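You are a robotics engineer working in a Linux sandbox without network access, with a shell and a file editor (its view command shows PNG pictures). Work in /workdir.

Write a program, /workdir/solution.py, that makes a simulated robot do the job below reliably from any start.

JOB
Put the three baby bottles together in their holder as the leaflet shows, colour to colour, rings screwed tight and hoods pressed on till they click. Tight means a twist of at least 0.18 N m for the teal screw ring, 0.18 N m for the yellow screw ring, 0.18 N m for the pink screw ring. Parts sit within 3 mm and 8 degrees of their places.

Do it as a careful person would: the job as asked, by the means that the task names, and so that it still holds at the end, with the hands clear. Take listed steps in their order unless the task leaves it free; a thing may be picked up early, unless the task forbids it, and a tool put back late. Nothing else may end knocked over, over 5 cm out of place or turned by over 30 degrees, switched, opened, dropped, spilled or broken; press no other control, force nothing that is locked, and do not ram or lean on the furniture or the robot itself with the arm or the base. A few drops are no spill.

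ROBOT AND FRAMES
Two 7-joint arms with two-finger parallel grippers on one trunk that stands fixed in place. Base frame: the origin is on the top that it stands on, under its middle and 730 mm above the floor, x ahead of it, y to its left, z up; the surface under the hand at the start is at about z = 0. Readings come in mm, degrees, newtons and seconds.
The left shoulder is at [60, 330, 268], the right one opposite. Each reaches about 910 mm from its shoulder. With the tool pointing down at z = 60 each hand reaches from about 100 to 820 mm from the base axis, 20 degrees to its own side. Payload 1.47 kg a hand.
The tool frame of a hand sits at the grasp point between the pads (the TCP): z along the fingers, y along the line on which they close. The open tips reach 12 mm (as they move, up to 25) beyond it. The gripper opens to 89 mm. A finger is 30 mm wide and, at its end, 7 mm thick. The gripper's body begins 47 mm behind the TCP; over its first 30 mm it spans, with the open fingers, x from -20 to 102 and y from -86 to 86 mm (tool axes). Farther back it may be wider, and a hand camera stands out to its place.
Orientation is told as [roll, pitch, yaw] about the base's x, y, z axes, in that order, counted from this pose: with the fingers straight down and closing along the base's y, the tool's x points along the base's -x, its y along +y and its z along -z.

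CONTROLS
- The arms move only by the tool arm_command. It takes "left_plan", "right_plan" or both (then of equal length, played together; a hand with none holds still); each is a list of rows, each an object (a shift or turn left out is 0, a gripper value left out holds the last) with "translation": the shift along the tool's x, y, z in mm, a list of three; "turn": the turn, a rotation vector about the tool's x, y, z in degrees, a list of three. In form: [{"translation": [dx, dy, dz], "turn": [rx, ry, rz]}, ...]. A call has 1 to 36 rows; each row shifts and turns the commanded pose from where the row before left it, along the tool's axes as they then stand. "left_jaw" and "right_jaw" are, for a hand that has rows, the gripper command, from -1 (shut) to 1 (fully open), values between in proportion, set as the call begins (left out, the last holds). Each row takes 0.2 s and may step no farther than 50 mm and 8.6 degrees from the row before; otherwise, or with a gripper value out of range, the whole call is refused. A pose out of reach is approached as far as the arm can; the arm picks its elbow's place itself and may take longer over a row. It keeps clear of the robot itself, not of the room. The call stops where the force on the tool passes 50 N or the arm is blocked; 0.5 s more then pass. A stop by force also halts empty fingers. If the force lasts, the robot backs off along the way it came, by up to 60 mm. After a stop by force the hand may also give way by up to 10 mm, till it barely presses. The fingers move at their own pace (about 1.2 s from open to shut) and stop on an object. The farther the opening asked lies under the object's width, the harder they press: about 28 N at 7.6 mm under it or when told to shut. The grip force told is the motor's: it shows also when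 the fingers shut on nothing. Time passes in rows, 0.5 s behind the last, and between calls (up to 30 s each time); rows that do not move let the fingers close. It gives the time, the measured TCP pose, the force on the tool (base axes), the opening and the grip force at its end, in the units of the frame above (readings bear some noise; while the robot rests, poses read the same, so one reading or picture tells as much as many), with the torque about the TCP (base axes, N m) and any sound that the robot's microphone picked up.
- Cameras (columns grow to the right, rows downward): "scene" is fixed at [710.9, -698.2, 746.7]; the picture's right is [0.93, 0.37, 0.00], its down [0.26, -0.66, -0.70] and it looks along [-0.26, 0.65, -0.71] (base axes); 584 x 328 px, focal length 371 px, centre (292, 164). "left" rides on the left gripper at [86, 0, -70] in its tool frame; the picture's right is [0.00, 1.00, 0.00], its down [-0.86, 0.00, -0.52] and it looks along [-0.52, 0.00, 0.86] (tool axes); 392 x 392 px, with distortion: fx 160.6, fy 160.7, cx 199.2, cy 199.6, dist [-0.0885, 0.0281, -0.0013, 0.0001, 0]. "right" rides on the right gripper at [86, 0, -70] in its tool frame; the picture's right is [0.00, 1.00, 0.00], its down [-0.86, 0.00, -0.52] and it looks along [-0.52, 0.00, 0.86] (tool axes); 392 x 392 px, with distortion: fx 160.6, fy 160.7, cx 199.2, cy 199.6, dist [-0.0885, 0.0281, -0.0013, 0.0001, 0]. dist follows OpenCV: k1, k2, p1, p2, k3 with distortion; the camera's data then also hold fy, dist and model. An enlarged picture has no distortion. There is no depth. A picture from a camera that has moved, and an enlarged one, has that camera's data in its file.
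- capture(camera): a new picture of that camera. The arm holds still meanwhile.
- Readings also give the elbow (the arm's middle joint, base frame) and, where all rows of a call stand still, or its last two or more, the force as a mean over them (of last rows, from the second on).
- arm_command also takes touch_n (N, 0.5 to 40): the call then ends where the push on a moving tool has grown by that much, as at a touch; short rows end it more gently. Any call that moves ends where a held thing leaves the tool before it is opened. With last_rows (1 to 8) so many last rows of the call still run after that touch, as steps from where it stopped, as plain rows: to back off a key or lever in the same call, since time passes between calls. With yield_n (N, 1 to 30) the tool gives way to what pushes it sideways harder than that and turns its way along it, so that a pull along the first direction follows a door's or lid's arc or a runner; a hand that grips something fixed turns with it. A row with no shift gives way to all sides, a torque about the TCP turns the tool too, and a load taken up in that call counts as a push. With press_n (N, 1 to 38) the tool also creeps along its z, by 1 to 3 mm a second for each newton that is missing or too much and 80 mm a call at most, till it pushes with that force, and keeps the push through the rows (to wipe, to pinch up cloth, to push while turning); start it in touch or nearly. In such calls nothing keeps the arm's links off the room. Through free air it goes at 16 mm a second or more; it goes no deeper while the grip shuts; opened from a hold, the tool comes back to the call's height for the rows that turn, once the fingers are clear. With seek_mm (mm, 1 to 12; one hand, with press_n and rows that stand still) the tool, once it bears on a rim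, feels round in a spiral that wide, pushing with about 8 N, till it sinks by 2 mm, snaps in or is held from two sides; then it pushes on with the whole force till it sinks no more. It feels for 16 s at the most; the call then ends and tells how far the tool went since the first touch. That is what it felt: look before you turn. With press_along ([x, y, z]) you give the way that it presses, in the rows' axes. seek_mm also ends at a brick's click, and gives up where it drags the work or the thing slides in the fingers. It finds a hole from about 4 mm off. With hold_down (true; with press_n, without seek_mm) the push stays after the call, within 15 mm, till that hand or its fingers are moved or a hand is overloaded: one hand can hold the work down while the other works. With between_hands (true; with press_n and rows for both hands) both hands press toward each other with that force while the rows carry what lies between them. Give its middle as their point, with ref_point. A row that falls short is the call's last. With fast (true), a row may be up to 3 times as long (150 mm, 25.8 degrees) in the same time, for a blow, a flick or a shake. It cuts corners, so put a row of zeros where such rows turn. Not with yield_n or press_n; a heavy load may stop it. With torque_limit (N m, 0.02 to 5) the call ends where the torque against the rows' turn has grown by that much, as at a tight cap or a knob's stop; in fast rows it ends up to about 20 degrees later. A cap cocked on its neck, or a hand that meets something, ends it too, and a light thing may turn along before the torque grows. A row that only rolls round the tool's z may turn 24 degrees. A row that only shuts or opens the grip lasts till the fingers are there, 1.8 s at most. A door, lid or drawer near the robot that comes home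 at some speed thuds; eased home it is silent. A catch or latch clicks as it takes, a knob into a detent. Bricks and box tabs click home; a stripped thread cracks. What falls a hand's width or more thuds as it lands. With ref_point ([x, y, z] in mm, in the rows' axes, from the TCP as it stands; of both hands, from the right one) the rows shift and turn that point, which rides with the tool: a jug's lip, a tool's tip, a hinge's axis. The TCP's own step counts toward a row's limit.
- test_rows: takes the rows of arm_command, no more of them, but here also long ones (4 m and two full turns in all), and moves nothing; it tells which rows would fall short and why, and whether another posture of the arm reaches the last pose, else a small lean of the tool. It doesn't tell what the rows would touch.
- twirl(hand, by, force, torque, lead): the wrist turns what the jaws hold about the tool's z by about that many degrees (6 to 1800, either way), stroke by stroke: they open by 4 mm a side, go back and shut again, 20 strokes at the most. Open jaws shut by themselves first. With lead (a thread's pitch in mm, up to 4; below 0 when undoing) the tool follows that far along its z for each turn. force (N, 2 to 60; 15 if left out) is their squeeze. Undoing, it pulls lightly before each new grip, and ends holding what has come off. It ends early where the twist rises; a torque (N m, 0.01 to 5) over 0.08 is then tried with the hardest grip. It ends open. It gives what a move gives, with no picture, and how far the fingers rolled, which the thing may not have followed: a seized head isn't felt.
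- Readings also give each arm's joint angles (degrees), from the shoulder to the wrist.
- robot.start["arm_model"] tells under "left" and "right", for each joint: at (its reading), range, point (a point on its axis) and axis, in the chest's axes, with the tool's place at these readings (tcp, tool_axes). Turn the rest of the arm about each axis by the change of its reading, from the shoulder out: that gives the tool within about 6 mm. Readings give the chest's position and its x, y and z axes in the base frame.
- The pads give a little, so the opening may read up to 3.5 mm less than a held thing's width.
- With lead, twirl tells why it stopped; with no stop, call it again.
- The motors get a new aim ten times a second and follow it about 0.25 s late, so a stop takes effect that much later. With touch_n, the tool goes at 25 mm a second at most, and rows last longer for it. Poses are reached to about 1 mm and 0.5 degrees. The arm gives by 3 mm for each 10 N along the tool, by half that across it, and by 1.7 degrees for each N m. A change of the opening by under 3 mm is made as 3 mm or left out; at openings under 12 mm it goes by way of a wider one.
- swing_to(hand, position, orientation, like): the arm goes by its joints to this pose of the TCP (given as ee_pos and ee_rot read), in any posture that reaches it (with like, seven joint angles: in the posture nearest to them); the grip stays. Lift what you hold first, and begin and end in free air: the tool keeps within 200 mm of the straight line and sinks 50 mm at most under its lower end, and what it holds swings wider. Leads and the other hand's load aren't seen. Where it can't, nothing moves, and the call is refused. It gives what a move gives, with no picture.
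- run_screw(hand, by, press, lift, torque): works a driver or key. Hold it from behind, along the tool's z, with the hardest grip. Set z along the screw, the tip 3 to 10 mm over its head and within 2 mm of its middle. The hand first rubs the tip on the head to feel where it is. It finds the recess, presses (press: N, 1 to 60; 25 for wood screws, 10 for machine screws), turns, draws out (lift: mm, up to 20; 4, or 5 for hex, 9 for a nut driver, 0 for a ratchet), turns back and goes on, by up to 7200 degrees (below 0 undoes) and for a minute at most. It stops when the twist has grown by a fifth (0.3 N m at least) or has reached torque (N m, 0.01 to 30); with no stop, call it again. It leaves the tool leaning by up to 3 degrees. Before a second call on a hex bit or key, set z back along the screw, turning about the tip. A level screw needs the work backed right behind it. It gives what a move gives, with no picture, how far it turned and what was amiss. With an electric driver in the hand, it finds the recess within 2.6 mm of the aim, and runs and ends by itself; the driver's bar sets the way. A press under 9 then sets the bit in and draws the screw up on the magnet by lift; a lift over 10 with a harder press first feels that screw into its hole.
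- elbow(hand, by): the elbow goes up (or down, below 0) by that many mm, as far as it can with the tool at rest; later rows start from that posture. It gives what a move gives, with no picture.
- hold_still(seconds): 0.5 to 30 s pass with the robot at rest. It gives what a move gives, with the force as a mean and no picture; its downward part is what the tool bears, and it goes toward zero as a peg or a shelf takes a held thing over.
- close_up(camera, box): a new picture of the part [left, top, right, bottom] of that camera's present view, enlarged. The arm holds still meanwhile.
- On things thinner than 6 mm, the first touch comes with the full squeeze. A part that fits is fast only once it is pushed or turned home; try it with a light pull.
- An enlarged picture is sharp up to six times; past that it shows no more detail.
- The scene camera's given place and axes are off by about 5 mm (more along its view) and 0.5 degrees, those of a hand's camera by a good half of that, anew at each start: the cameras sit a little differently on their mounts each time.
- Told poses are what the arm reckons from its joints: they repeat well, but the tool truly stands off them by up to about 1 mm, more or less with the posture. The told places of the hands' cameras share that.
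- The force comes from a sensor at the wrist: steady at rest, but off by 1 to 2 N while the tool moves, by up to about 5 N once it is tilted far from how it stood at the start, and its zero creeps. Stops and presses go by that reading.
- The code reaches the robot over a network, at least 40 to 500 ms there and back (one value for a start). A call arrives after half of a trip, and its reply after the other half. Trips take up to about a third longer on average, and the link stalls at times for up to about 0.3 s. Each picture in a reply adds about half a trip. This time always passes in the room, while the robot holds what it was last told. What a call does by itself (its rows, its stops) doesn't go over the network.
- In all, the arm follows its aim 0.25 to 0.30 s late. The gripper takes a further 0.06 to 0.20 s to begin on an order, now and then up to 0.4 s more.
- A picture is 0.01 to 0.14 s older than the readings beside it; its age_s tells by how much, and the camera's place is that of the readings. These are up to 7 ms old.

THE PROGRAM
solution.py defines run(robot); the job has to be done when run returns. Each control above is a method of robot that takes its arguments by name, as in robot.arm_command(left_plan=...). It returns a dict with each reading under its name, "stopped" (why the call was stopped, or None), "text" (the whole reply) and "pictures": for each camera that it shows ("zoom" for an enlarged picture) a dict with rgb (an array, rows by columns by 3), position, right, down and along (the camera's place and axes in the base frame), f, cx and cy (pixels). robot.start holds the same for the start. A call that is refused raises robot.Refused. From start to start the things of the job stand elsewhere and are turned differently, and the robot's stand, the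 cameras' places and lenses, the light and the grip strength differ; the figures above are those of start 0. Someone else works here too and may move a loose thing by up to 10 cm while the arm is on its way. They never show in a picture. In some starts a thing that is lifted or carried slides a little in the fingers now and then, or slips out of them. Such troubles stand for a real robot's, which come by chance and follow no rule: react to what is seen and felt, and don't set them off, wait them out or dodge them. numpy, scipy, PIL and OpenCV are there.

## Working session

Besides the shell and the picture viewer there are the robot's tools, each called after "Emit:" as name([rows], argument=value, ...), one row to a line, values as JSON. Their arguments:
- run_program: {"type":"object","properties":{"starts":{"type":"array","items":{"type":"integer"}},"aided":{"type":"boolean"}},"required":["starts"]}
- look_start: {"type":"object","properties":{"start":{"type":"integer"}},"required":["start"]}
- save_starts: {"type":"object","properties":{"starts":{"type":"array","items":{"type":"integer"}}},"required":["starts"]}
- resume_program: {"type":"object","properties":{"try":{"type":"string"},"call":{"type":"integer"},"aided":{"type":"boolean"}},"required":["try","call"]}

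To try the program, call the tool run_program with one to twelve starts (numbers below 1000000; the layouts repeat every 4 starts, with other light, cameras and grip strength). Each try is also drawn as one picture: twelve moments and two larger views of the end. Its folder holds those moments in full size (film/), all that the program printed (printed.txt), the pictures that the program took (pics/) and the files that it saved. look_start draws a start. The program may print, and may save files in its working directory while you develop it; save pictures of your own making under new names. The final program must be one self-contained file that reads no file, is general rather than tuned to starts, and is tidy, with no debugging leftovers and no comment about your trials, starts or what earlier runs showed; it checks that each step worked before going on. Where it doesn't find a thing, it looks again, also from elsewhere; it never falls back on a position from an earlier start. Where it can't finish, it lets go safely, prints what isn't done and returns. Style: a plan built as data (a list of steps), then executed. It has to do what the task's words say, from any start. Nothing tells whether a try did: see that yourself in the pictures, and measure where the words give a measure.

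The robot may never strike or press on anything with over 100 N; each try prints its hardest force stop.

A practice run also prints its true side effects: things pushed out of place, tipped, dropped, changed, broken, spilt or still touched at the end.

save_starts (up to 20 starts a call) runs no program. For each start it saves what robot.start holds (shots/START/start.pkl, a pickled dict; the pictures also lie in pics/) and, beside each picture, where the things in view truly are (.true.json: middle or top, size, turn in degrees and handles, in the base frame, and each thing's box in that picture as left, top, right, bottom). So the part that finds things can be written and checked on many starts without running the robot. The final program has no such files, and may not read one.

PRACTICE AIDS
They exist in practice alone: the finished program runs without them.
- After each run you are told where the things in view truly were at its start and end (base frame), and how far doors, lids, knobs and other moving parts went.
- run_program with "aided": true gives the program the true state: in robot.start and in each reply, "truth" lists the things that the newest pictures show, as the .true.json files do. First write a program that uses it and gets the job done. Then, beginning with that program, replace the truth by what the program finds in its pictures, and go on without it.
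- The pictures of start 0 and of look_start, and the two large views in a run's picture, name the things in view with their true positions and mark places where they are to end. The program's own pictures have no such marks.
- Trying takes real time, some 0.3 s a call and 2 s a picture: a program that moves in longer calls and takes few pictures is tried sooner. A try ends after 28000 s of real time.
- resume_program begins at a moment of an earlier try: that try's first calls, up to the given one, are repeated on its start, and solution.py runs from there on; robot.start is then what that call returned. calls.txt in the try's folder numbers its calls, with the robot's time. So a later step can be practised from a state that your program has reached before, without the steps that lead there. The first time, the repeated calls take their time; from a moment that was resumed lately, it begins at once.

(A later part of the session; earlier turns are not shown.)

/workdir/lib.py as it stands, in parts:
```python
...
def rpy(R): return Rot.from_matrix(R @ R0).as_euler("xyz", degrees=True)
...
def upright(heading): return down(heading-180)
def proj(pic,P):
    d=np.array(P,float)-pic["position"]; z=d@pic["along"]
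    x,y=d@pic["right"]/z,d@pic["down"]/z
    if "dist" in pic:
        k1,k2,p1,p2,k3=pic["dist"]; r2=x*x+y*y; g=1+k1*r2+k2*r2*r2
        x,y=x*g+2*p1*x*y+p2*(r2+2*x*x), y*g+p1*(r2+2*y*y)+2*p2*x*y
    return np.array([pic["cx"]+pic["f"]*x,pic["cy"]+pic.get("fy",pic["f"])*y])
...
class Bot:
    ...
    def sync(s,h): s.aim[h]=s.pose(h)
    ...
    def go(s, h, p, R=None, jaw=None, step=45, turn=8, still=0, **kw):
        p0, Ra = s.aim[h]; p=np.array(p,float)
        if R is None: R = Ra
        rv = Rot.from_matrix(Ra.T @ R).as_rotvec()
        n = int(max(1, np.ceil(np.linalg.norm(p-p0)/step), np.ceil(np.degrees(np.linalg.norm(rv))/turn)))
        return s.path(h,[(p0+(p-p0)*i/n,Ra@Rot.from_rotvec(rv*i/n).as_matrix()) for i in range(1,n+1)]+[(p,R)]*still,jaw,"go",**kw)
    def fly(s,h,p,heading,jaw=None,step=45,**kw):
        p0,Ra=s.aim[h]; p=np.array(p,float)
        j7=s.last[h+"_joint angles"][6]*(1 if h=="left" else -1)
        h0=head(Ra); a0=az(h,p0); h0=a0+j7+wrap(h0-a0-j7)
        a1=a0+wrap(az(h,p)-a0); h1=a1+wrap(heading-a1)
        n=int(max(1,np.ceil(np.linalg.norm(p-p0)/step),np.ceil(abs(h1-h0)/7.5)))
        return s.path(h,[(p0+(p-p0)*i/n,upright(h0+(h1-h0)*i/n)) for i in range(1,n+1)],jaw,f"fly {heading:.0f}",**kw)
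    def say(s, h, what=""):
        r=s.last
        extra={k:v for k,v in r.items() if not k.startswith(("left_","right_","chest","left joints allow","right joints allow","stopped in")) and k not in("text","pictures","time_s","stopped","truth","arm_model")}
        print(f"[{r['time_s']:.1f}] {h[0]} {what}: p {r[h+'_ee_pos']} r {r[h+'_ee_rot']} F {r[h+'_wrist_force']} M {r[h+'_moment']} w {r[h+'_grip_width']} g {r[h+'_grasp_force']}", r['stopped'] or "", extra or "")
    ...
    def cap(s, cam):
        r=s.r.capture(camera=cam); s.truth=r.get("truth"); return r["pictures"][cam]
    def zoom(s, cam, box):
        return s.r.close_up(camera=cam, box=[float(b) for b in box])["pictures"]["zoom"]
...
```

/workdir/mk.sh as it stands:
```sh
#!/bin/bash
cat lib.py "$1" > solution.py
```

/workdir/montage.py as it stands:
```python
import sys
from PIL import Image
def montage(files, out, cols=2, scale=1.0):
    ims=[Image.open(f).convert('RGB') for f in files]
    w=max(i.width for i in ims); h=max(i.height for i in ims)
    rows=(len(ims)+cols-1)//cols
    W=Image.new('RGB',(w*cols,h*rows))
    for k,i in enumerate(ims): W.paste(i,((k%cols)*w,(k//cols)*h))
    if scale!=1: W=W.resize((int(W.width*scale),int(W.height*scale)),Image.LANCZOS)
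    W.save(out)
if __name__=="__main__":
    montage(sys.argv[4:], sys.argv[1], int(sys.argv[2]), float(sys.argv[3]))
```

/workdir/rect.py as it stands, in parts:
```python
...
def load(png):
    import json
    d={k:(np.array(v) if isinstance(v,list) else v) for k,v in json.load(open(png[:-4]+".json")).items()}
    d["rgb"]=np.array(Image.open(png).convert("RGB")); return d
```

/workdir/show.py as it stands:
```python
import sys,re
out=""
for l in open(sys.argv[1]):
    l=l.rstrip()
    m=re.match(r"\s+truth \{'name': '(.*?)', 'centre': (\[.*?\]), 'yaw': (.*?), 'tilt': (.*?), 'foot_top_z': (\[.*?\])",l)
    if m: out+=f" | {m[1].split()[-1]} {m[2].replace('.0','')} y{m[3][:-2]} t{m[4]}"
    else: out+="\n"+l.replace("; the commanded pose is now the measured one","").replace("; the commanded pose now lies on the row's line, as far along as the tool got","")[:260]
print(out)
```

```bash
cd /workdir && python show.py runs/014_start1/printed.txt | head -40 | cut -c1-420; ls runs/014_start1 runs/014_start1/pics
```

```text
   J [19.6, 12.9, 20.9, 122.9, -6.0, 45.5, 44.6] [160.0, 273.9, 542.9] [4.6, -15.7, 2.5, 127.9, 0.8, 67.7, 6.7] [31.1, -329.9, 564.0]
   T []
[191.5] r : p [450.4, -279.7, 260.0] r [-0.1, 0.0, 179.9] F [-0.8, 0.2, 0.2] M [-0.02, -0.12, 0.0] w 55.9 g 0.1
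[192.9] l go [430.7  18.3 199.1]: p [430.6, 17.8, 199.9] r [0.1, -0.1, -180.0] F [0.5, 0.1, 0.1] M [0.01, 0.02, -0.01] w 66.5 g 0.1
[198.1] l fly -155 [431.5  17.  220. ]: p [431.8, 17.0, 220.8] r [-0.1, 0.0, 24.8] F [0.4, 0.1, -0.3] M [-0.01, 0.04, 0.0] w 66.5 g 0.1
   J [13.6, 3.9, 27.2, 114.1, -2.0, 62.4, -113.6] [118.9, 291.0, 557.1] [4.6, -15.8, 2.5, 128.0, 0.8, 67.7, 6.7] [31.1, -329.9, 564.0]
   T []
[200.7] r fly 0 [ 560. -200.  260.]: p [559.8, -201.6, 260.5] r [-0.1, 0.0, 179.9] F [-0.4, -0.1, 0.4] M [0.0, -0.06, -0.01] w 71.8 g 0.0
   J [13.6, 3.9, 27.2, 114.1, -2.0, 62.4, -113.4] [118.9, 291.0, 557.1] [7.9, 7.8, 6.9, 102.3, -0.9, 70.0, 15.2] [149.9, -310.9, 551.1]
   T []
[203.1] r go [515.1 -42.5 164.5]: p [524.8, -78.6, 189.5] r [0.1, -42.2, -179.8] F [-0.5, -0.1, 0.4] M [0.0, -0.07, 0.0] w 71.8 g 0.1 stopped in row 7 (right hand): the arm was blocked (upper arm on something outside) {'right hand out of reach, approached as f
   J [13.6, 3.9, 27.2, 114.1, -2.0, 62.4, -113.4] [118.9, 291.0, 557.1] [16.0, 55.2, 11.9, 44.1, 8.5, 119.8, 27.7] [317.1, -245.0, 393.0]
   T ['right hand out of reach, approached as far as the arm can: row 7 (row 7: the arm is stretched; short by 27.0 mm and 8.0 degrees)']
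[204.4] r go [498.7  17.5 113. ]: p [525.1, -72.1, 187.7] r [0.1, -42.5, 179.8] F [-0.2, 0.1, 0.3] M [0.01, -0.04, -0.01] w 71.8 g 0.0 stopped in row 2 (right hand): the arm was blocked (upper arm on something outside) {'right hand out of reach, approached as 
   J [13.6, 3.9, 27.2, 114.2, -2.0, 62.4, -113.4] [118.9, 291.0, 557.1] [16.5, 56.7, 12.0, 41.8, 8.9, 120.5, 28.7] [318.9, -242.0, 386.1]
   T ['right hand out of reach, approached as far as the arm can: row 2 (row 2: the arm is stretched; short by 39.0 mm and 4.0 degrees)']
[210.9] r go [441.3  17.5  72.9]: p [478.9, -21.9, 124.5] r [-0.4, -49.4, -179.9] F [-0.4, -0.3, 0.8] M [0.03, -0.1, -0.04] w 71.8 g 0.1 stopped in row 11 (right hand): the arm was blocked (upper arm on something outside) {'the right upper arm leant on somethi
   J [13.6, 3.9, 27.2, 114.1, -2.0, 62.4, -113.4] [118.9, 291.0, 557.1] [19.2, 58.3, 13.7, 52.7, 13.0, 113.0, 31.7] [316.0, -227.1, 378.9]
   T []
[214.7] r jaw 44: p [480.1, -22.1, 126.3] r [-0.5, -49.1, -179.9] F [0.0, 0.0, 1.1] M [0.01, -0.06, -0.02] w 44.1 g 0.1  {'the right upper arm leant on something, up to 47 N': '', 'hardest press of base, trunk or arm so far': '54 N', 'stops so far': 3} | holder [431, 17, 26] y91 t0 | bottle [432, 16, 63] y62 t0 | ring [432, 16, 112] y61 t0
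[216.8] l go [431.5  17.5 160. ]: p [431.0, 17.0, 161.0] r [0.0, 0.0, 25.0] F [0.3, 0.2, 0.2] M [-0.05, 0.02, 0.01] w 66.5 g 0.2  {'the right upper arm leant on something, up to 45 N': '', 'hardest press of base, trunk or arm so far': '54 N', 'stops so far': 3
   J [14.1, 8.2, 26.9, 119.7, -4.6, 53.1, -111.5] [139.0, 286.0, 550.9] [19.2, 58.2, 13.7, 52.5, 13.0, 113.0, 31.6] [315.9, -228.1, 379.0]
   T []
[219.1] l go [431.5  17.5 127. ]: p [431.3, 17.5, 127.2] r [0.0, 0.0, 25.0] F [0.4, 0.1, -0.1] M [-0.02, 0.04, 0.01] w 66.5 g 0.1  {'the right upper arm leant on something, up to 44 N': '', 'hardest press of base, trunk or arm so far': '54 N', 'stops so far': 
   J [14.6, 11.4, 26.4, 122.0, -6.8, 48.0, -110.0] [154.9, 280.9, 546.1] [19.2, 58.2, 13.7, 52.5, 13.0, 113.0, 31.6] [316.2, -226.9, 378.9]
   T []
[222.8] l jaw 44: p [431.2, 17.1, 127.8] r [-0.2, 0.0, 25.0] F [0.5, 0.1, 0.0] M [-0.04, 0.04, 0.01] w 52.4 g 27.2  {'the right upper arm leant on something, up to 44 N': '', 'hardest press of base, trunk or arm so far': '54 N', 'stops so far': 3}
[222.8] r : p [479.8, -21.9, 125.9] r [-0.4, -49.2, -179.9] F [-0.3, 0.0, 0.8] M [-0.01, -0.09, 0.0] w 44.1 g 0.0  {'the right upper arm leant on something, up to 44 N': '', 'hardest press of base, trunk or arm so far': '54 N', 'stops so far': 3}
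[224.7] l turn: p [431.8, 17.7, 127.7] r [-0.1, 0.1, 19.1] F [0.0, 0.5, 0.0] M [-0.01, 0.02, 0.01] w 52.4 g 28.1  {'the right upper arm leant on something, up to 44 N': '', 'hardest press of base, trunk or arm so far': '54 N', 'stops so far': 3}
[224.7] r : p [479.8, -21.9, 125.9] r [-0.4, -49.1, -179.9] F [-0.1, -0.3, 0.7] M [0.02, -0.06, -0.04] w 44.1 g 0.0  {'the right upper arm leant on something, up to 44 N': '', 'hardest press of base, trunk or arm so far': '54 N', 'stops so far': 3} | bottle [432, 17, 63] y56 t1 | ring [432, 18, 112] y55 t1
[227.2] l turn: p [431.8, 17.8, 127.7] r [-0.1, 0.1, 13.3] F [-0.5, 0.3, 0.2] M [-0.03, -0.01, 0.02] w 52.4 g 27.6  {'the right upper arm leant on something, up to 44 N': '', 'hardest press of base, trunk or arm so far': '54 N', 'stops so far': 3}
[227.2] r : p [479.8, -21.9, 125.9] r [-0.4, -49.1, -179.9] F [-0.2, -0.1, 0.9] M [0.0, -0.1, -0.02] w 44.1 g 0.1  {'the right upper arm leant on something, up to 44 N': '', 'hardest press of base, trunk or arm so far': '54 N', 'stops so far': 3} | bottle [432, 17, 63] y50 t1 | ring [432, 18, 112] y49 t1
[229.6] l turn: p [431.4, 17.6, 127.7] r [-0.2, 0.1, 6.9] F [0.1, 0.1, 0.0] M [-0.04, 0.03, 0.02] w 52.4 g 27.5  {'the right upper arm leant on something, up to 44 N': '', 'hardest press of base, trunk or arm so far': '54 N', 'stops so far': 3}
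[229.6] r : p [479.8, -21.9, 125.9] r [-0.4, -49.1, -179.9] F [-0.1, -0.1, 0.7] M [0.01, -0.06, -0.03] w 44.1 g 0.1  {'the right upper arm leant on something, up to 44 N': '', 'hardest press of base, trunk or arm so far': '54 N', 'stops so far': 3} | bottle [432, 17, 63] y44 t1 | ring [432, 18, 112] y43 t1
[232.1] l turn: p [431.4, 17.8, 127.7] r [-0.1, 0.1, 1.2] F [0.1, 0.1, -0.1] M [0.0, -0.02, 0.01] w 52.4 g 27.5  {'the right upper arm leant on something, up to 44 N': '', 'hardest press of base, trunk or arm so far': '54 N', 'stops so far': 3}
[232.1] r : p [479.8, -21.9, 125.9] r [-0.4, -49.1, -179.9] F [0.0, -0.3, 0.5] M [0.02, -0.03, -0.05] w 44.1 g 0.1  {'the right upper arm leant on something, up to 44 N': '', 'hardest press of base, trunk or arm so far': '54 N', 'stops so far': 3} | bottle [432, 17, 63] y38 t1 | ring [432, 18, 112] y37 t1
[234.6] l turn: p [431.6, 17.2, 127.7] r [-0.1, 0.1, -5.0] F [0.4, 0.6, -0.2] M [-0.05, 0.04, 0.01] w 52.4 g 27.7  {'the right upper arm leant on something, up to 44 N': '', 'hardest press of base, trunk or arm so far': '54 N', 'stops so far': 3}
[234.6] r : p [479.8, -21.9, 125.9] r [-0.4, -49.1, -179.9] F [0.1, -0.3, 0.7] M [0.01, -0.06, -0.03] w 44.1 g 0.1  {'the right upper arm leant on something, up to 44 N': '', 'hardest press of base, trunk or arm so far': '54 N', 'stops so far': 3} | bottle [432, 17, 63] y32 t1 | ring [432, 17, 112] y31 t1
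[237.1] l turn: p [431.4, 17.2, 127.7] r [-0.1, 0.1, -10.8] F [0.6, 0.2, 0.0] M [-0.02, 0.11, 0.0] w 52.4 g 27.9  {'the right upper arm leant on something, up to 44 N': '', 'hardest press of base, trunk or arm so far': '54 N', 'stops so far': 3}
runs/014_start1:
calls.txt
film
film.png
pics
printed.txt
solution.py
two.pkl
two.png

runs/014_start1/pics:
155_scene.json
155_scene.png
156_right.json
156_right.png
158_scene.json
158_scene.png
159_right.json
159_right.png
160_left.json
160_left.png
162_scene.json
162_scene.png
165_scene.json
165_scene.png
166_zoom.json
166_zoom.png
169_scene.json
169_scene.png
171_scene.json
171_scene.png
173_scene.json
173_scene.png
175_scene.json
175_scene.png
177_scene.json
177_scene.png
179_scene.json
179_scene.png
181_scene.json
181_scene.png
183_scene.json
183_scene.png
185_scene.json
185_scene.png
187_scene.json
187_scene.png
```

View /workdir/runs/014_start1/film.png

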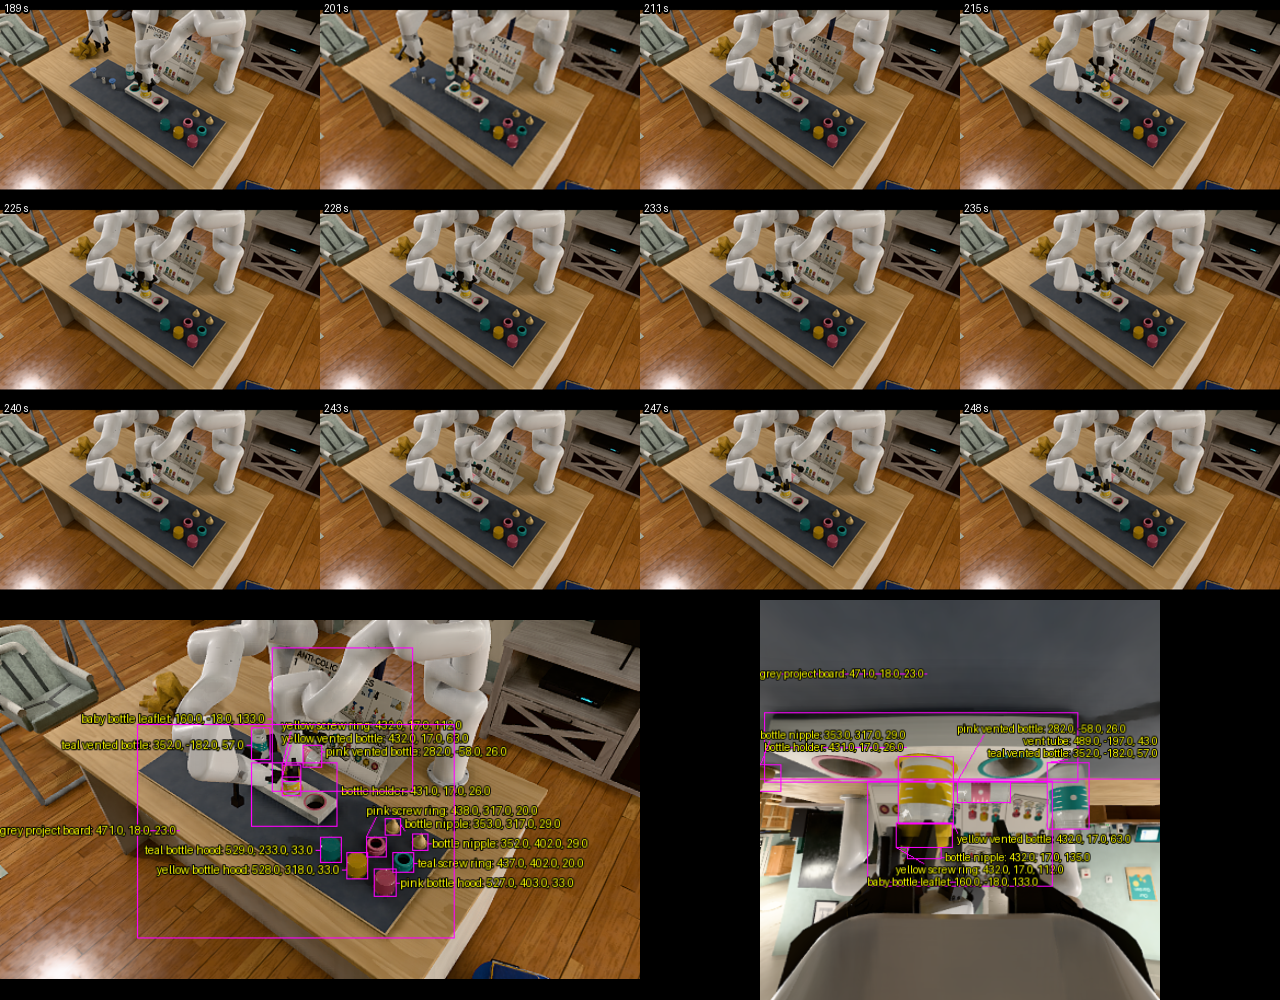

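```bash
cd /workdir && grep -l leaflet shots/*/pics/*.json runs/*/pics/*.json runs/*/printed.txt 2>/dev/null | head; python - <<'EOF'
import json,glob
for f in sorted(glob.glob('shots/*/pics/*.true.json')):
    for t in json.load(open(f))["things"]:
        if 'leaf' in t['name'] or 'board' in t['name']: print(f,t)
EOF
```

```text
(no output)
```

```bash
cd /workdir && python montage.py pics/m.png 2 1.3 shots/0/pics/000_scene.png shots/1/pics/000_scene.png shots/2/pics/000_scene.png shots/3/pics/000_scene.png
```

```text
(no output)
```

View /workdir/pics/m.png

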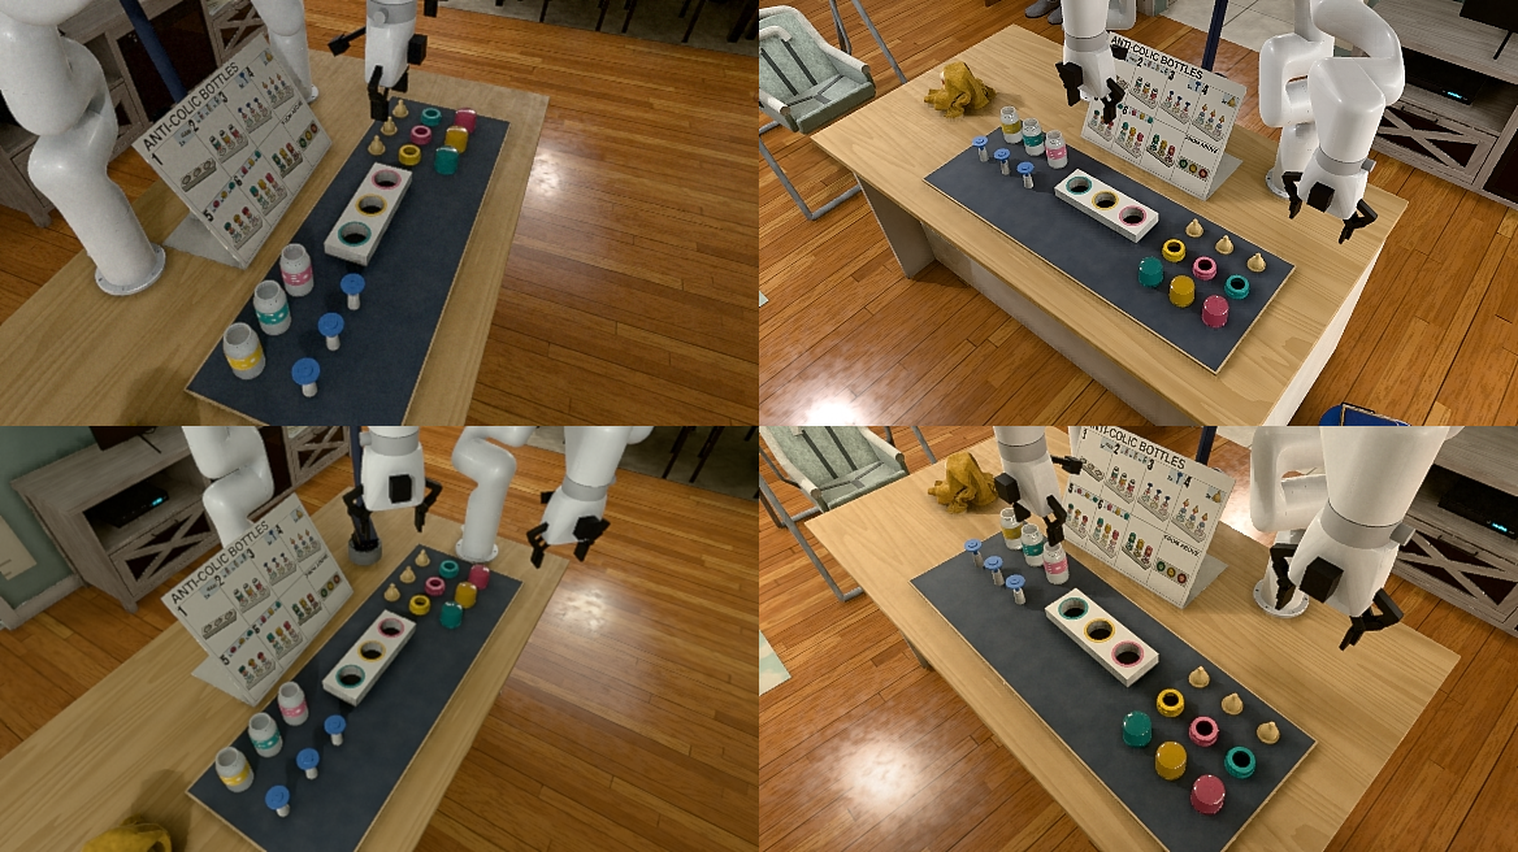

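```bash
cd /workdir && cat > e8.py <<'EOF'
def tilted(heading,lean): return upright(heading)@Rot.from_euler("y",lean,degrees=True).as_matrix()
def snap(b,cam,name):
    pic=b.cap(cam); pickle.dump((pic,{k:v for k,v in b.last.items() if k!="pictures"},b.truth),open(name+".pkl","wb"))
    for t in b.truth:
        if "leaf" in t["name"] or "board" in t["name"]: print(name,t)
def run(robot):
    b = Bot(robot)
    pickle.dump(robot.start,open("start.pkl","wb"))
    b.fly("left",[450,450,400],20); b.fly("right",[450,-100,400],0)
    b.go("right",[450,-100,400],tilted(0,-25)); snap(b,"right","a"); snap(b,"scene","as")
    b.go("right",[480,-100,400],tilted(-50,-35)); snap(b,"right","b")
    b.fly("right",[450,-400,400],0)
    b.go("left",[480,150,400],tilted(50,-35)); snap(b,"left","c"); snap(b,"scene","cs")
EOF
./mk.sh e8.py
```

```text
(no output)
```

Emit:
run_program(starts=[0,1,2,3], aided=true)

```text
start 0: the program crashed; ended at 17 s after 8 calls; force stops 0; side effects: none; picture: runs/015_start0/film.png
truly, at the start (base frame, mm): bottle holder middle [439.0, -38.0, 26.0], turned 90.0 degrees; teal vented bottle middle [382.0, -337.0, 57.0], turned 90.0 degrees; vent tube middle [492.0, -253.0, 43.0], turned 90.0 degrees; bottle nipple middle [365.0, 178.0, 29.0], turned 90.0 degrees; yellow vented bottle middle [381.0, -422.0, 57.0], turned 90.0 degrees; vent tube middle [492.0, -338.0, 43.0], turned 90.0 degrees; bottle nipple middle [366.0, 263.0, 29.0], turned 90.0 degrees; pink vented bottle middle [382.0, -252.0, 57.0], turned 90.0 degrees; vent tube middle [491.0, -423.0, 43.0], turned 90.0 degrees; bottle nipple middle [366.0, 348.0, 29.0], turned 90.0 degrees; teal screw ring middle [451.0, 347.0, 20.0], turned 0.0 degrees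; teal bottle hood middle [540.0, 176.0, 33.0], turned 0.0 degrees; yellow screw ring middle [450.0, 177.0, 20.0], turned 0.0 degrees; yellow bottle hood middle [541.0, 261.0, 33.0], turned 0.0 degrees; pink screw ring middle [451.0, 262.0, 20.0], turned 0.0 degrees; pink bottle hood middle [541.0, 346.0, 33.0], turned 0.0 degrees
truly, at the end (base frame, mm): bottle holder middle [439.0, -38.0, 26.0], turned 90.0 degrees; teal vented bottle middle [382.0, -337.0, 57.0], turned 90.0 degrees; vent tube middle [492.0, -253.0, 43.0], turned 90.0 degrees; bottle nipple middle [365.0, 178.0, 29.0], turned 90.0 degrees; yellow vented bottle middle [381.0, -422.0, 57.0], turned 90.0 degrees; vent tube middle [492.0, -338.0, 43.0], turned 90.0 degrees; bottle nipple middle [366.0, 263.0, 29.0], turned 90.0 degrees; pink vented bottle middle [382.0, -252.0, 57.0], turned 90.0 degrees; vent tube middle [491.0, -423.0, 43.0], turned 90.0 degrees; bottle nipple middle [366.0, 348.0, 29.0], turned 90.0 degrees; teal screw ring middle [451.0, 347.0, 20.0], turned 0.0 degrees; teal bottle hood middle [540.0, 176.0, 33.0], turned 0.0 degrees; yellow screw ring middle [450.0, 177.0, 20.0], turned 0.0 degrees; yellow bottle hood middle [541.0, 261.0, 33.0], turned 0.0 degrees; pink screw ring middle [451.0, 262.0, 20.0], turned 0.0 degrees; pink bottle hood middle [541.0, 346.0, 33.0], turned 0.0 degrees
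[5.1] l fly 20 [450. 450. 400.]: p [449.3, 450.4, 399.4] r [0.2, 0.0, -159.9] F [-0.2, -0.2, -0.1] M [0.03, -0.04, 0.0] w 88.8 g 0.1  
[10.8] r fly 0 [ 450. -100.  400.]: p [450.0, -100.3, 401.5] r [-0.3, 0.2, 179.8] F [-0.2, 0.1, 0.3] M [-0.02, -0.03, 0.0] w 88.8 g 0.1  
[12.7] r go [ 450. -100.  400.]: p [450.0, -100.4, 400.0] r [0.1, -24.9, 179.8] F [-0.4, 1.0, 0.4] M [-0.1, -0.09, 0.06] w 88.8 g 0.1  
[16.0] r go [ 480. -100.  400.]: p [479.8, -99.8, 400.5] r [-0.1, -35.2, 130.1] F [-0.5, 0.4, 1.2] M [-0.13, -0.12, 0.0] w 88.8 g 0.0  
Traceback (most recent call last):
  File "solution.py", line 96, in run
    b.fly("right",[450,-400,400],0)
    ~~~~~^^^^^^^^^^^^^^^^^^^^^^^^^^
  File "solution.py", line 57, in fly
    return s.path(h,[(p0+(p-p0)*i/n,upright(h0+(h1-h0)*i/n)) for i in range(1,n+1)],jaw,f"fly {heading:.0f}",**kw)
           ~~~~~~^^^^^^^^^^^^^^^^^^^^^^^^^^^^^^^^^^^^^^^^^^^^^^^^^^^^^^^^^^^^^^^^^^^^^^^^^^^^^^^^^^^^^^^^^^^^^^^^^
  File "solution.py", line 42, in path
    r=s.cmd(h,rows[i:i+36],jaw,**kw)
  File "solution.py", line 30, in cmd
    s.last = r = s.r.arm_command(**{h+"_plan": rows}, **kw)
                 ~~~~~~~~~~~~~~~^^^^^^^^^^^^^^^^^^^^^^^^^^^
Refused: row 1 steps farther than a row can; nothing moved

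start 1: the program crashed; ended at 18 s after 8 calls; force stops 0; side effects: none; picture: runs/015_start1/film.png
truly, at the start (base frame, mm): bottle holder middle [431.0, 17.0, 26.0], turned 91.0 degrees; teal vented bottle middle [379.0, -283.0, 57.0], turned 91.0 degrees; vent tube middle [489.0, -197.0, 43.0], turned 91.0 degrees; bottle nipple middle [354.0, 232.0, 29.0], turned 91.0 degrees; yellow vented bottle middle [380.0, -368.0, 57.0], turned 91.0 degrees; vent tube middle [489.0, -282.0, 43.0], turned 91.0 degrees; bottle nipple middle [353.0, 317.0, 29.0], turned 91.0 degrees; pink vented bottle middle [379.0, -198.0, 57.0], turned 91.0 degrees; vent tube middle [490.0, -367.0, 43.0], turned 91.0 degrees; bottle nipple middle [352.0, 402.0, 29.0], turned 91.0 degrees; teal screw ring middle [437.0, 402.0, 20.0], turned 1.0 degrees; teal bottle hood middle [529.0, 233.0, 33.0], turned 1.0 degrees; yellow screw ring middle [439.0, 232.0, 20.0], turned 1.0 degrees; yellow bottle hood middle [528.0, 318.0, 33.0], turned 1.0 degrees; pink screw ring middle [438.0, 317.0, 20.0], turned 1.0 degrees; pink bottle hood middle [527.0, 403.0, 33.0], turned 1.0 degrees
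truly, at the end (base frame, mm): bottle holder middle [431.0, 17.0, 26.0], turned 91.0 degrees; teal vented bottle middle [379.0, -283.0, 57.0], turned 91.0 degrees; vent tube middle [489.0, -197.0, 43.0], turned 91.0 degrees; bottle nipple middle [354.0, 232.0, 29.0], turned 91.0 degrees; yellow vented bottle middle [380.0, -368.0, 57.0], turned 91.0 degrees; vent tube middle [489.0, -282.0, 43.0], turned 91.0 degrees; bottle nipple middle [353.0, 317.0, 29.0], turned 91.0 degrees; pink vented bottle middle [379.0, -198.0, 57.0], turned 91.0 degrees; vent tube middle [490.0, -367.0, 43.0], turned 91.0 degrees; bottle nipple middle [352.0, 402.0, 29.0], turned 91.0 degrees; teal screw ring middle [437.0, 402.0, 20.0], turned 1.0 degrees; teal bottle hood middle [529.0, 233.0, 33.0], turned 1.0 degrees; yellow screw ring middle [439.0, 232.0, 20.0], turned 1.0 degrees; yellow bottle hood middle [528.0, 318.0, 33.0], turned 1.0 degrees; pink screw ring middle [438.0, 317.0, 20.0], turned 1.0 degrees; pink bottle hood middle [527.0, 403.0, 33.0], turned 1.0 degrees
[5.2] l fly 20 [450. 450. 400.]: p [450.6, 449.8, 399.8] r [-0.1, 0.0, -160.1] F [0.1, -0.3, -0.3] M [0.05, 0.01, -0.01] w 88.9 g 0.1  
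[11.0] r fly 0 [ 450. -100.  400.]: p [449.6, -100.3, 399.9] r [-0.1, 0.2, -179.8] F [0.4, 0.2, 0.0] M [-0.02, 0.04, 0.0] w 88.9 g 0.0  
[12.8] r go [ 450. -100.  400.]: p [450.0, -100.2, 399.7] r [0.0, -25.0, -179.9] F [0.3, 0.0, 0.1] M [0.0, 0.04, 0.01] w 88.9 g 0.1  
[16.5] r go [ 480. -100.  400.]: p [480.0, -99.8, 400.3] r [-0.1, -35.1, 129.9] F [0.1, 0.2, 0.0] M [-0.04, -0.01, 0.02] w 88.9 g 0.0  
Traceback (most recent call last):
  File "solution.py", line 96, in run
    b.fly("right",[450,-400,400],0)
    ~~~~~^^^^^^^^^^^^^^^^^^^^^^^^^^
  File "solution.py", line 57, in fly
    return s.path(h,[(p0+(p-p0)*i/n,upright(h0+(h1-h0)*i/n)) for i in range(1,n+1)],jaw,f"fly {heading:.0f}",**kw)
           ~~~~~~^^^^^^^^^^^^^^^^^^^^^^^^^^^^^^^^^^^^^^^^^^^^^^^^^^^^^^^^^^^^^^^^^^^^^^^^^^^^^^^^^^^^^^^^^^^^^^^^^
  File "solution.py", line 42, in path
    r=s.cmd(h,rows[i:i+36],jaw,**kw)
  File "solution.py", line 30, in cmd
    s.last = r = s.r.arm_command(**{h+"_plan": rows}, **kw)
                 ~~~~~~~~~~~~~~~^^^^^^^^^^^^^^^^^^^^^^^^^^^
Refused: row 1 steps farther than a row can; nothing moved

start 2: the program crashed; ended at 17 s after 8 calls; force stops 0; side effects: none; picture: runs/015_start2/film.png
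truly, at the start (base frame, mm): bottle holder middle [404.0, -66.0, 26.0], turned 135.0 degrees; teal vented bottle middle [577.0, -317.0, 57.0], turned 135.0 degrees; vent tube middle [595.0, -179.0, 43.0], turned 135.0 degrees; bottle nipple middle [200.0, 34.0, 29.0], turned 135.0 degrees; yellow vented bottle middle [637.0, -377.0, 57.0], turned 135.0 degrees; vent tube middle [655.0, -240.0, 43.0], turned 135.0 degrees; bottle nipple middle [140.0, 94.0, 29.0], turned 135.0 degrees; pink vented bottle middle [517.0, -257.0, 57.0], turned 135.0 degrees; vent tube middle [715.0, -300.0, 43.0], turned 135.0 degrees; bottle nipple middle [80.0, 154.0, 29.0], turned 135.0 degrees; teal screw ring middle [140.0, 214.0, 20.0], turned 45.0 degrees; teal bottle hood middle [324.0, 157.0, 33.0], turned 45.0 degrees; yellow screw ring middle [260.0, 94.0, 20.0], turned 45.0 degrees; yellow bottle hood middle [264.0, 217.0, 33.0], turned 45.0 degrees; pink screw ring middle [200.0, 154.0, 20.0], turned 45.0 degrees; pink bottle hood middle [204.0, 278.0, 33.0], turned 45.0 degrees
truly, at the end (base frame, mm): bottle holder middle [404.0, -66.0, 26.0], turned 135.0 degrees; teal vented bottle middle [577.0, -317.0, 57.0], turned 135.0 degrees; vent tube middle [595.0, -179.0, 43.0], turned 135.0 degrees; bottle nipple middle [200.0, 34.0, 29.0], turned 135.0 degrees; yellow vented bottle middle [637.0, -377.0, 57.0], turned 135.0 degrees; vent tube middle [655.0, -240.0, 43.0], turned 135.0 degrees; bottle nipple middle [140.0, 94.0, 29.0], turned 135.0 degrees; pink vented bottle middle [517.0, -257.0, 57.0], turned 135.0 degrees; vent tube middle [715.0, -300.0, 43.0], turned 135.0 degrees; bottle nipple middle [80.0, 154.0, 29.0], turned 135.0 degrees; teal screw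 ring middle [140.0, 214.0, 20.0], turned 45.0 degrees; teal bottle hood middle [324.0, 157.0, 33.0], turned 45.0 degrees; yellow screw ring middle [260.0, 94.0, 20.0], turned 45.0 degrees; yellow bottle hood middle [264.0, 217.0, 33.0], turned 45.0 degrees; pink screw ring middle [200.0, 154.0, 20.0], turned 45.0 degrees; pink bottle hood middle [204.0, 278.0, 33.0], turned 45.0 degrees
[6.1] l fly 20 [450. 450. 400.]: p [449.8, 450.0, 399.4] r [0.0, 0.1, -159.7] F [-0.2, 0.1, -0.1] M [0.0, -0.03, -0.01] w 88.8 g 0.0  
[11.9] r fly 0 [ 450. -100.  400.]: p [450.1, -100.4, 401.7] r [-0.3, 0.0, 179.7] F [0.0, -0.1, 0.1] M [0.01, 0.0, 0.0] w 88.8 g 0.0  
[13.5] r go [ 450. -100.  400.]: p [450.1, -99.9, 401.4] r [0.1, -24.8, 179.9] F [0.2, 0.1, -0.3] M [-0.02, 0.04, 0.01] w 88.8 g 0.0  
[16.4] r go [ 480. -100.  400.]: p [480.4, -100.5, 401.1] r [0.1, -35.0, 129.6] F [0.4, -0.2, -0.3] M [0.04, 0.06, 0.01] w 88.8 g 0.2  
Traceback (most recent call last):
  File "solution.py", line 96, in run
    b.fly("right",[450,-400,400],0)
    ~~~~~^^^^^^^^^^^^^^^^^^^^^^^^^^
  File "solution.py", line 57, in fly
    return s.path(h,[(p0+(p-p0)*i/n,upright(h0+(h1-h0)*i/n)) for i in range(1,n+1)],jaw,f"fly {heading:.0f}",**kw)
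           ~~~~~~^^^^^^^^^^^^^^^^^^^^^^^^^^^^^^^^^^^^^^^^^^^^^^^^^^^^^^^^^^^^^^^^^^^^^^^^^^^^^^^^^^^^^^^^^^^^^^^^^
  File "solution.py", line 42, in path
    r=s.cmd(h,rows[i:i+36],jaw,**kw)
  File "solution.py", line 30, in cmd
    s.last = r = s.r.arm_command(**{h+"_plan": rows}, **kw)
                 ~~~~~~~~~~~~~~~^^^^^^^^^^^^^^^^^^^^^^^^^^^
Refused: row 1 steps farther than a row can; nothing moved

start 3: the program crashed; ended at 14 s after 8 calls; force stops 0; side effects: none; picture: runs/015_start3/film.png
truly, at the start (base frame, mm): bottle holder middle [443.0, 129.0, 26.0], turned 89.0 degrees; teal vented bottle middle [383.0, -170.0, 57.0], turned 89.0 degrees; vent tube middle [494.0, -87.0, 43.0], turned 89.0 degrees; bottle nipple middle [371.0, 345.0, 29.0], turned 89.0 degrees; yellow vented bottle middle [382.0, -255.0, 57.0], turned 89.0 degrees; vent tube middle [493.0, -172.0, 43.0], turned 89.0 degrees; bottle nipple middle [373.0, 430.0, 29.0], turned 89.0 degrees; pink vented bottle middle [384.0, -85.0, 57.0], turned 89.0 degrees; vent tube middle [492.0, -257.0, 43.0], turned 89.0 degrees; bottle nipple middle [374.0, 515.0, 29.0], turned 89.0 degrees; teal screw ring middle [459.0, 514.0, 20.0], turned -1.0 degrees; teal bottle hood middle [546.0, 343.0, 33.0], turned -1.0 degrees; yellow screw ring middle [456.0, 344.0, 20.0], turned -1.0 degrees; yellow bottle hood middle [548.0, 428.0, 33.0], turned -1.0 degrees; pink screw ring middle [458.0, 429.0, 20.0], turned -1.0 degrees; pink bottle hood middle [549.0, 513.0, 33.0], turned -1.0 degrees
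truly, at the end (base frame, mm): bottle holder middle [443.0, 129.0, 26.0], turned 89.0 degrees; teal vented bottle middle [383.0, -170.0, 57.0], turned 89.0 degrees; vent tube middle [494.0, -87.0, 43.0], turned 89.0 degrees; bottle nipple middle [371.0, 345.0, 29.0], turned 89.0 degrees; yellow vented bottle middle [382.0, -255.0, 57.0], turned 89.0 degrees; vent tube middle [493.0, -172.0, 43.0], turned 89.0 degrees; bottle nipple middle [373.0, 430.0, 29.0], turned 89.0 degrees; pink vented bottle middle [384.0, -85.0, 57.0], turned 89.0 degrees; vent tube middle [492.0, -257.0, 43.0], turned 89.0 degrees; bottle nipple middle [374.0, 515.0, 29.0], turned 89.0 degrees; teal screw ring middle [459.0, 514.0, 20.0], turned -1.0 degrees; teal bottle hood middle [546.0, 343.0, 33.0], turned -1.0 degrees; yellow screw ring middle [456.0, 344.0, 20.0], turned -1.0 degrees; yellow bottle hood middle [548.0, 428.0, 33.0], turned -1.0 degrees; pink screw ring middle [458.0, 429.0, 20.0], turned -1.0 degrees; pink bottle hood middle [549.0, 513.0, 33.0], turned -1.0 degrees
[5.0] l fly 20 [450. 450. 400.]: p [450.3, 450.7, 399.6] r [0.0, 0.0, -160.2] F [0.1, -0.2, -0.1] M [0.03, 0.02, 0.0] w 88.8 g 0.0  
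[10.4] r fly 0 [ 450. -100.  400.]: p [450.3, -100.8, 400.1] r [0.1, 0.0, 179.9] F [0.0, 0.1, -0.2] M [-0.02, -0.02, -0.01] w 88.8 g 0.0  
[11.9] r go [ 450. -100.  400.]: p [450.1, -100.5, 400.2] r [-0.2, -24.9, -179.9] F [0.2, -0.1, -0.4] M [0.03, 0.05, -0.01] w 88.8 g 0.1  
[14.2] r go [ 480. -100.  400.]: p [480.3, -100.3, 400.1] r [-0.2, -35.2, 130.1] F [-0.2, 0.0, -0.2] M [0.02, -0.04, -0.02] w 88.8 g 0.0  
Traceback (most recent call last):
  File "solution.py", line 96, in run
    b.fly("right",[450,-400,400],0)
    ~~~~~^^^^^^^^^^^^^^^^^^^^^^^^^^
  File "solution.py", line 57, in fly
    return s.path(h,[(p0+(p-p0)*i/n,upright(h0+(h1-h0)*i/n)) for i in range(1,n+1)],jaw,f"fly {heading:.0f}",**kw)
           ~~~~~~^^^^^^^^^^^^^^^^^^^^^^^^^^^^^^^^^^^^^^^^^^^^^^^^^^^^^^^^^^^^^^^^^^^^^^^^^^^^^^^^^^^^^^^^^^^^^^^^^
  File "solution.py", line 42, in path
    r=s.cmd(h,rows[i:i+36],jaw,**kw)
  File "solution.py", line 30, in cmd
    s.last = r = s.r.arm_command(**{h+"_plan": rows}, **kw)
                 ~~~~~~~~~~~~~~~^^^^^^^^^^^^^^^^^^^^^^^^^^^
Refused: row 1 steps farther than a row can; nothing moved
```

```bash
cd /workdir && ls runs/015_start1/pics; python montage.py pics/m.png 4 1.0 runs/015_start?/pics/*_right.png; ls runs/015_start?/pics/*_right.png
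```

```text
000_left.json
000_left.png
000_right.json
000_right.png
000_scene.json
000_scene.png
006_right.json
006_right.png
007_scene.json
007_scene.png
009_right.json
009_right.png
runs/015_start0/pics/000_right.png
runs/015_start0/pics/006_right.png
runs/015_start0/pics/009_right.png
runs/015_start1/pics/000_right.png
runs/015_start1/pics/006_right.png
runs/015_start1/pics/009_right.png
runs/015_start2/pics/000_right.png
runs/015_start2/pics/006_right.png
runs/015_start2/pics/009_right.png
runs/015_start3/pics/000_right.png
runs/015_start3/pics/006_right.png
runs/015_start3/pics/009_right.png
```

View /workdir/pics/m.png

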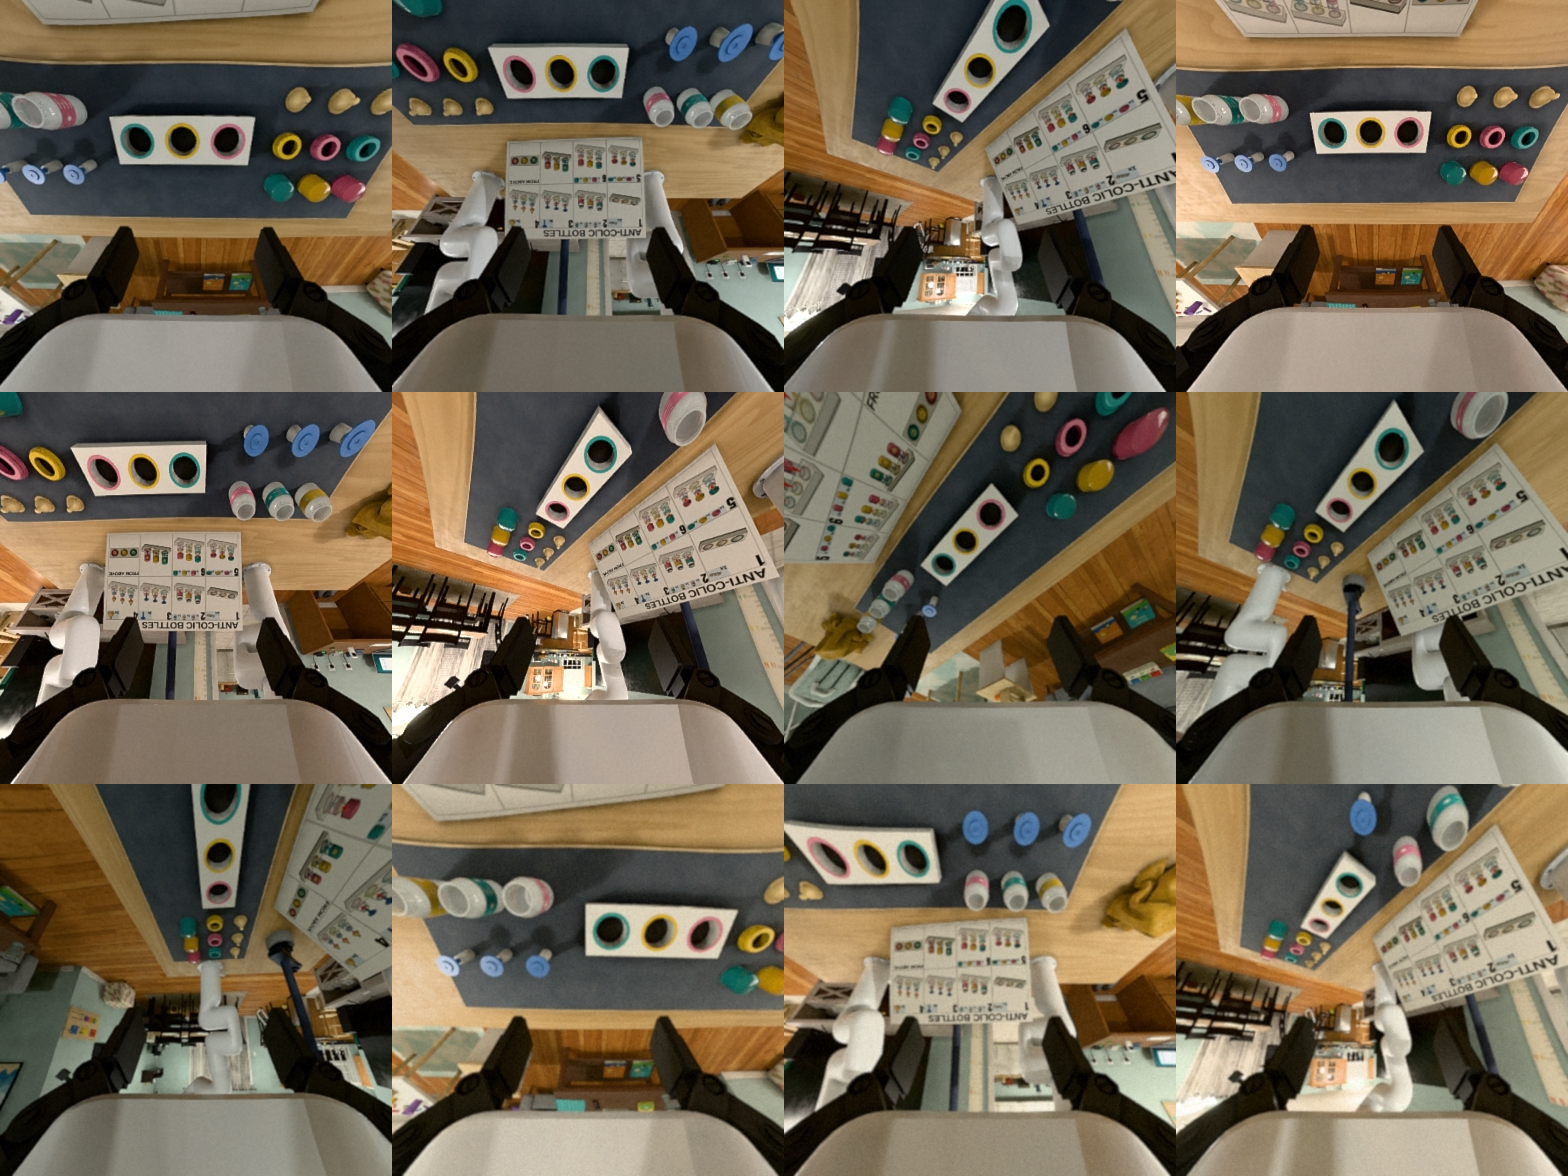

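```bash
cd /workdir && cat > t4.py <<'EOF'
from lib import *
from rect import load
from scipy.optimize import least_squares
obs={0:[("006",[(115,141),(252,138),None,(254,239)]),("009",[(202,149),(342,29),(234,228),None])],
1:[("006",[(107,140),(242,139),(103,238),(243,240)]),("009",[(197,151),(322,52),(228,232),(387,185)])],
2:[("006",[(192,157),(324,53),(224,244),None])],
3:[("006",[(108,138),(244,135),(104,238),(249,239)]),("009",[(197,156),(321,42),(229,233),None])]}
def corners(x,y,yaw,W,L,lean):
    a=np.radians(yaw); u=np.array([np.cos(a),np.sin(a),0]); v=np.array([-u[1],u[0],0]); up=-u*np.sin(np.radians(lean))+np.array([0,0,np.cos(np.radians(lean))])
    c=np.array([x,y,2.]); return [c+v*W/2,c-v*W/2,c+v*W/2+up*L,c-v*W/2+up*L]
def res(p):
    r=[]
    for s in obs:
        C=corners(*p[3+3*s:6+3*s],*p[:3])
        for n,uv in obs[s]:
            pic=load(f"runs/015_start{s}/pics/{n}_right.png")
            for c,u in zip(C,uv):
                if u: r+=list(proj(pic,c)-np.array(u)-.5)
    return r
s=least_squares(res,[420,300,35]+[230,-30,0]*4)
print(np.round(s.x,1),np.std(s.fun))
H={0:(439,-38,0),1:(431,17,.5),2:(404,-66,45),3:(443,129,-1)}
for k in range(4):
    x,y,a=H[k]; a=np.radians(a); u=np.array([np.cos(a),np.sin(a)]); v=np.array([-u[1],u[0]])
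    d=s.x[3+3*k:5+3*k]-[x,y]; print(k,"uv",np.round([d@u,d@v]),np.round(corners(*s.x[3+3*k:6+3*k],*s.x[:3])).tolist())
EOF
python t4.py
```

```text
[ 4.144e+02  3.050e+02  2.850e+01  2.570e+02 -4.810e+01  1.300e+00
  2.541e+02 -1.870e+01  3.000e-01  3.218e+02 -2.178e+02  4.550e+01
  2.630e+02 -2.000e+01  2.600e+00] 1.7464293407570988
0 uv [-182.  -10.] [[252.0, 159.0, 2.0], [262.0, -255.0, 2.0], [107.0, 156.0, 270.0], [116.0, -258.0, 270.0]]
1 uv [-177.  -34.] [[253.0, 188.0, 2.0], [255.0, -226.0, 2.0], [108.0, 188.0, 270.0], [110.0, -227.0, 270.0]]
2 uv [-165.  -49.] [[174.0, -73.0, 2.0], [470.0, -363.0, 2.0], [72.0, -176.0, 270.0], [368.0, -467.0, 270.0]]
3 uv [-177. -152.] [[253.0, 187.0, 2.0], [273.0, -227.0, 2.0], [108.0, 180.0, 270.0], [127.0, -234.0, 270.0]]
```

```bash
cd /workdir && cat > e9.py <<'EOF'
from scipy.spatial.transform import Rotation as Rot
def aim_cam(C,T):
    # tool pose with the camera at C looking at T, picture upright
    a=np.array(T,float)-C; a/=np.linalg.norm(a); r=np.cross(a,[0,0,1.]); r/=np.linalg.norm(r); d=np.cross(a,r)
    Rc=np.array([[0,1,0],[-.857,0,-.515],[-.515,0,.857]]).T
    out=[]
    for s in (1,-1):
        R=np.stack([s*r,s*d,a],1)@Rc.T; out.append((np.array(C)-R@[86,0,-70],R))
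    return min(out,key=lambda o:o[1][2,2])
def snap(b,cam,name,box=(70,30,330,290)):
    z=b.zoom(cam,box); Image.fromarray(z["rgb"]).save(name+".png"); pickle.dump((z,{k:v for k,v in b.last.items() if k!="pictures"}),open(name+".pkl","wb"))
def sw(b,h,p,R,like=None):
    try:
        b.last=b.r.swing_to(hand=h,position=[float(x) for x in p],orientation=rpy(R).tolist(),**({"like":like} if like else {})); b.sync(h); b.say(h,"swing"); print("  J",b.last[h+"_joint angles"])
    except b.r.Refused as e: print("refused",e)
def run(robot):
    b = Bot(robot)
    pickle.dump(robot.start,open("start.pkl","wb"))
    sw(b,"left",[531,330,236],upright(0),[0,0,0,90,0,90,0])
    for i,(C,T) in enumerate([([330,-100,480],[200,330,420]),([620,60,450],[100,330,400]),([420,60,300],[60,330,260])]):
        sw(b,"right",*aim_cam(np.array(C,float),T)); snap(b,"right",f"L{i}")
    z=b.zoom("scene",[200,0,584,216]); Image.fromarray(z["rgb"]).save("S0.png"); pickle.dump((z,{k:v for k,v in b.last.items() if k!="pictures"}),open("S0.pkl","wb"))
    sw(b,"right",[531,-330,236],upright(0),[0,0,0,90,0,90,0])
    for i,(C,T) in enumerate([([330,100,480],[200,-330,420]),([620,-60,450],[100,-330,400]),([200,-20,520],[60,-330,330])]):
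        sw(b,"left",*aim_cam(np.array(C,float),T)); snap(b,"left",f"R{i}")
    z=b.zoom("scene",[0,0,384,216]); Image.fromarray(z["rgb"]).save("S1.png"); pickle.dump((z,{k:v for k,v in b.last.items() if k!="pictures"}),open("S1.pkl","wb"))
EOF
./mk.sh e9.py
```

```text
(no output)
```

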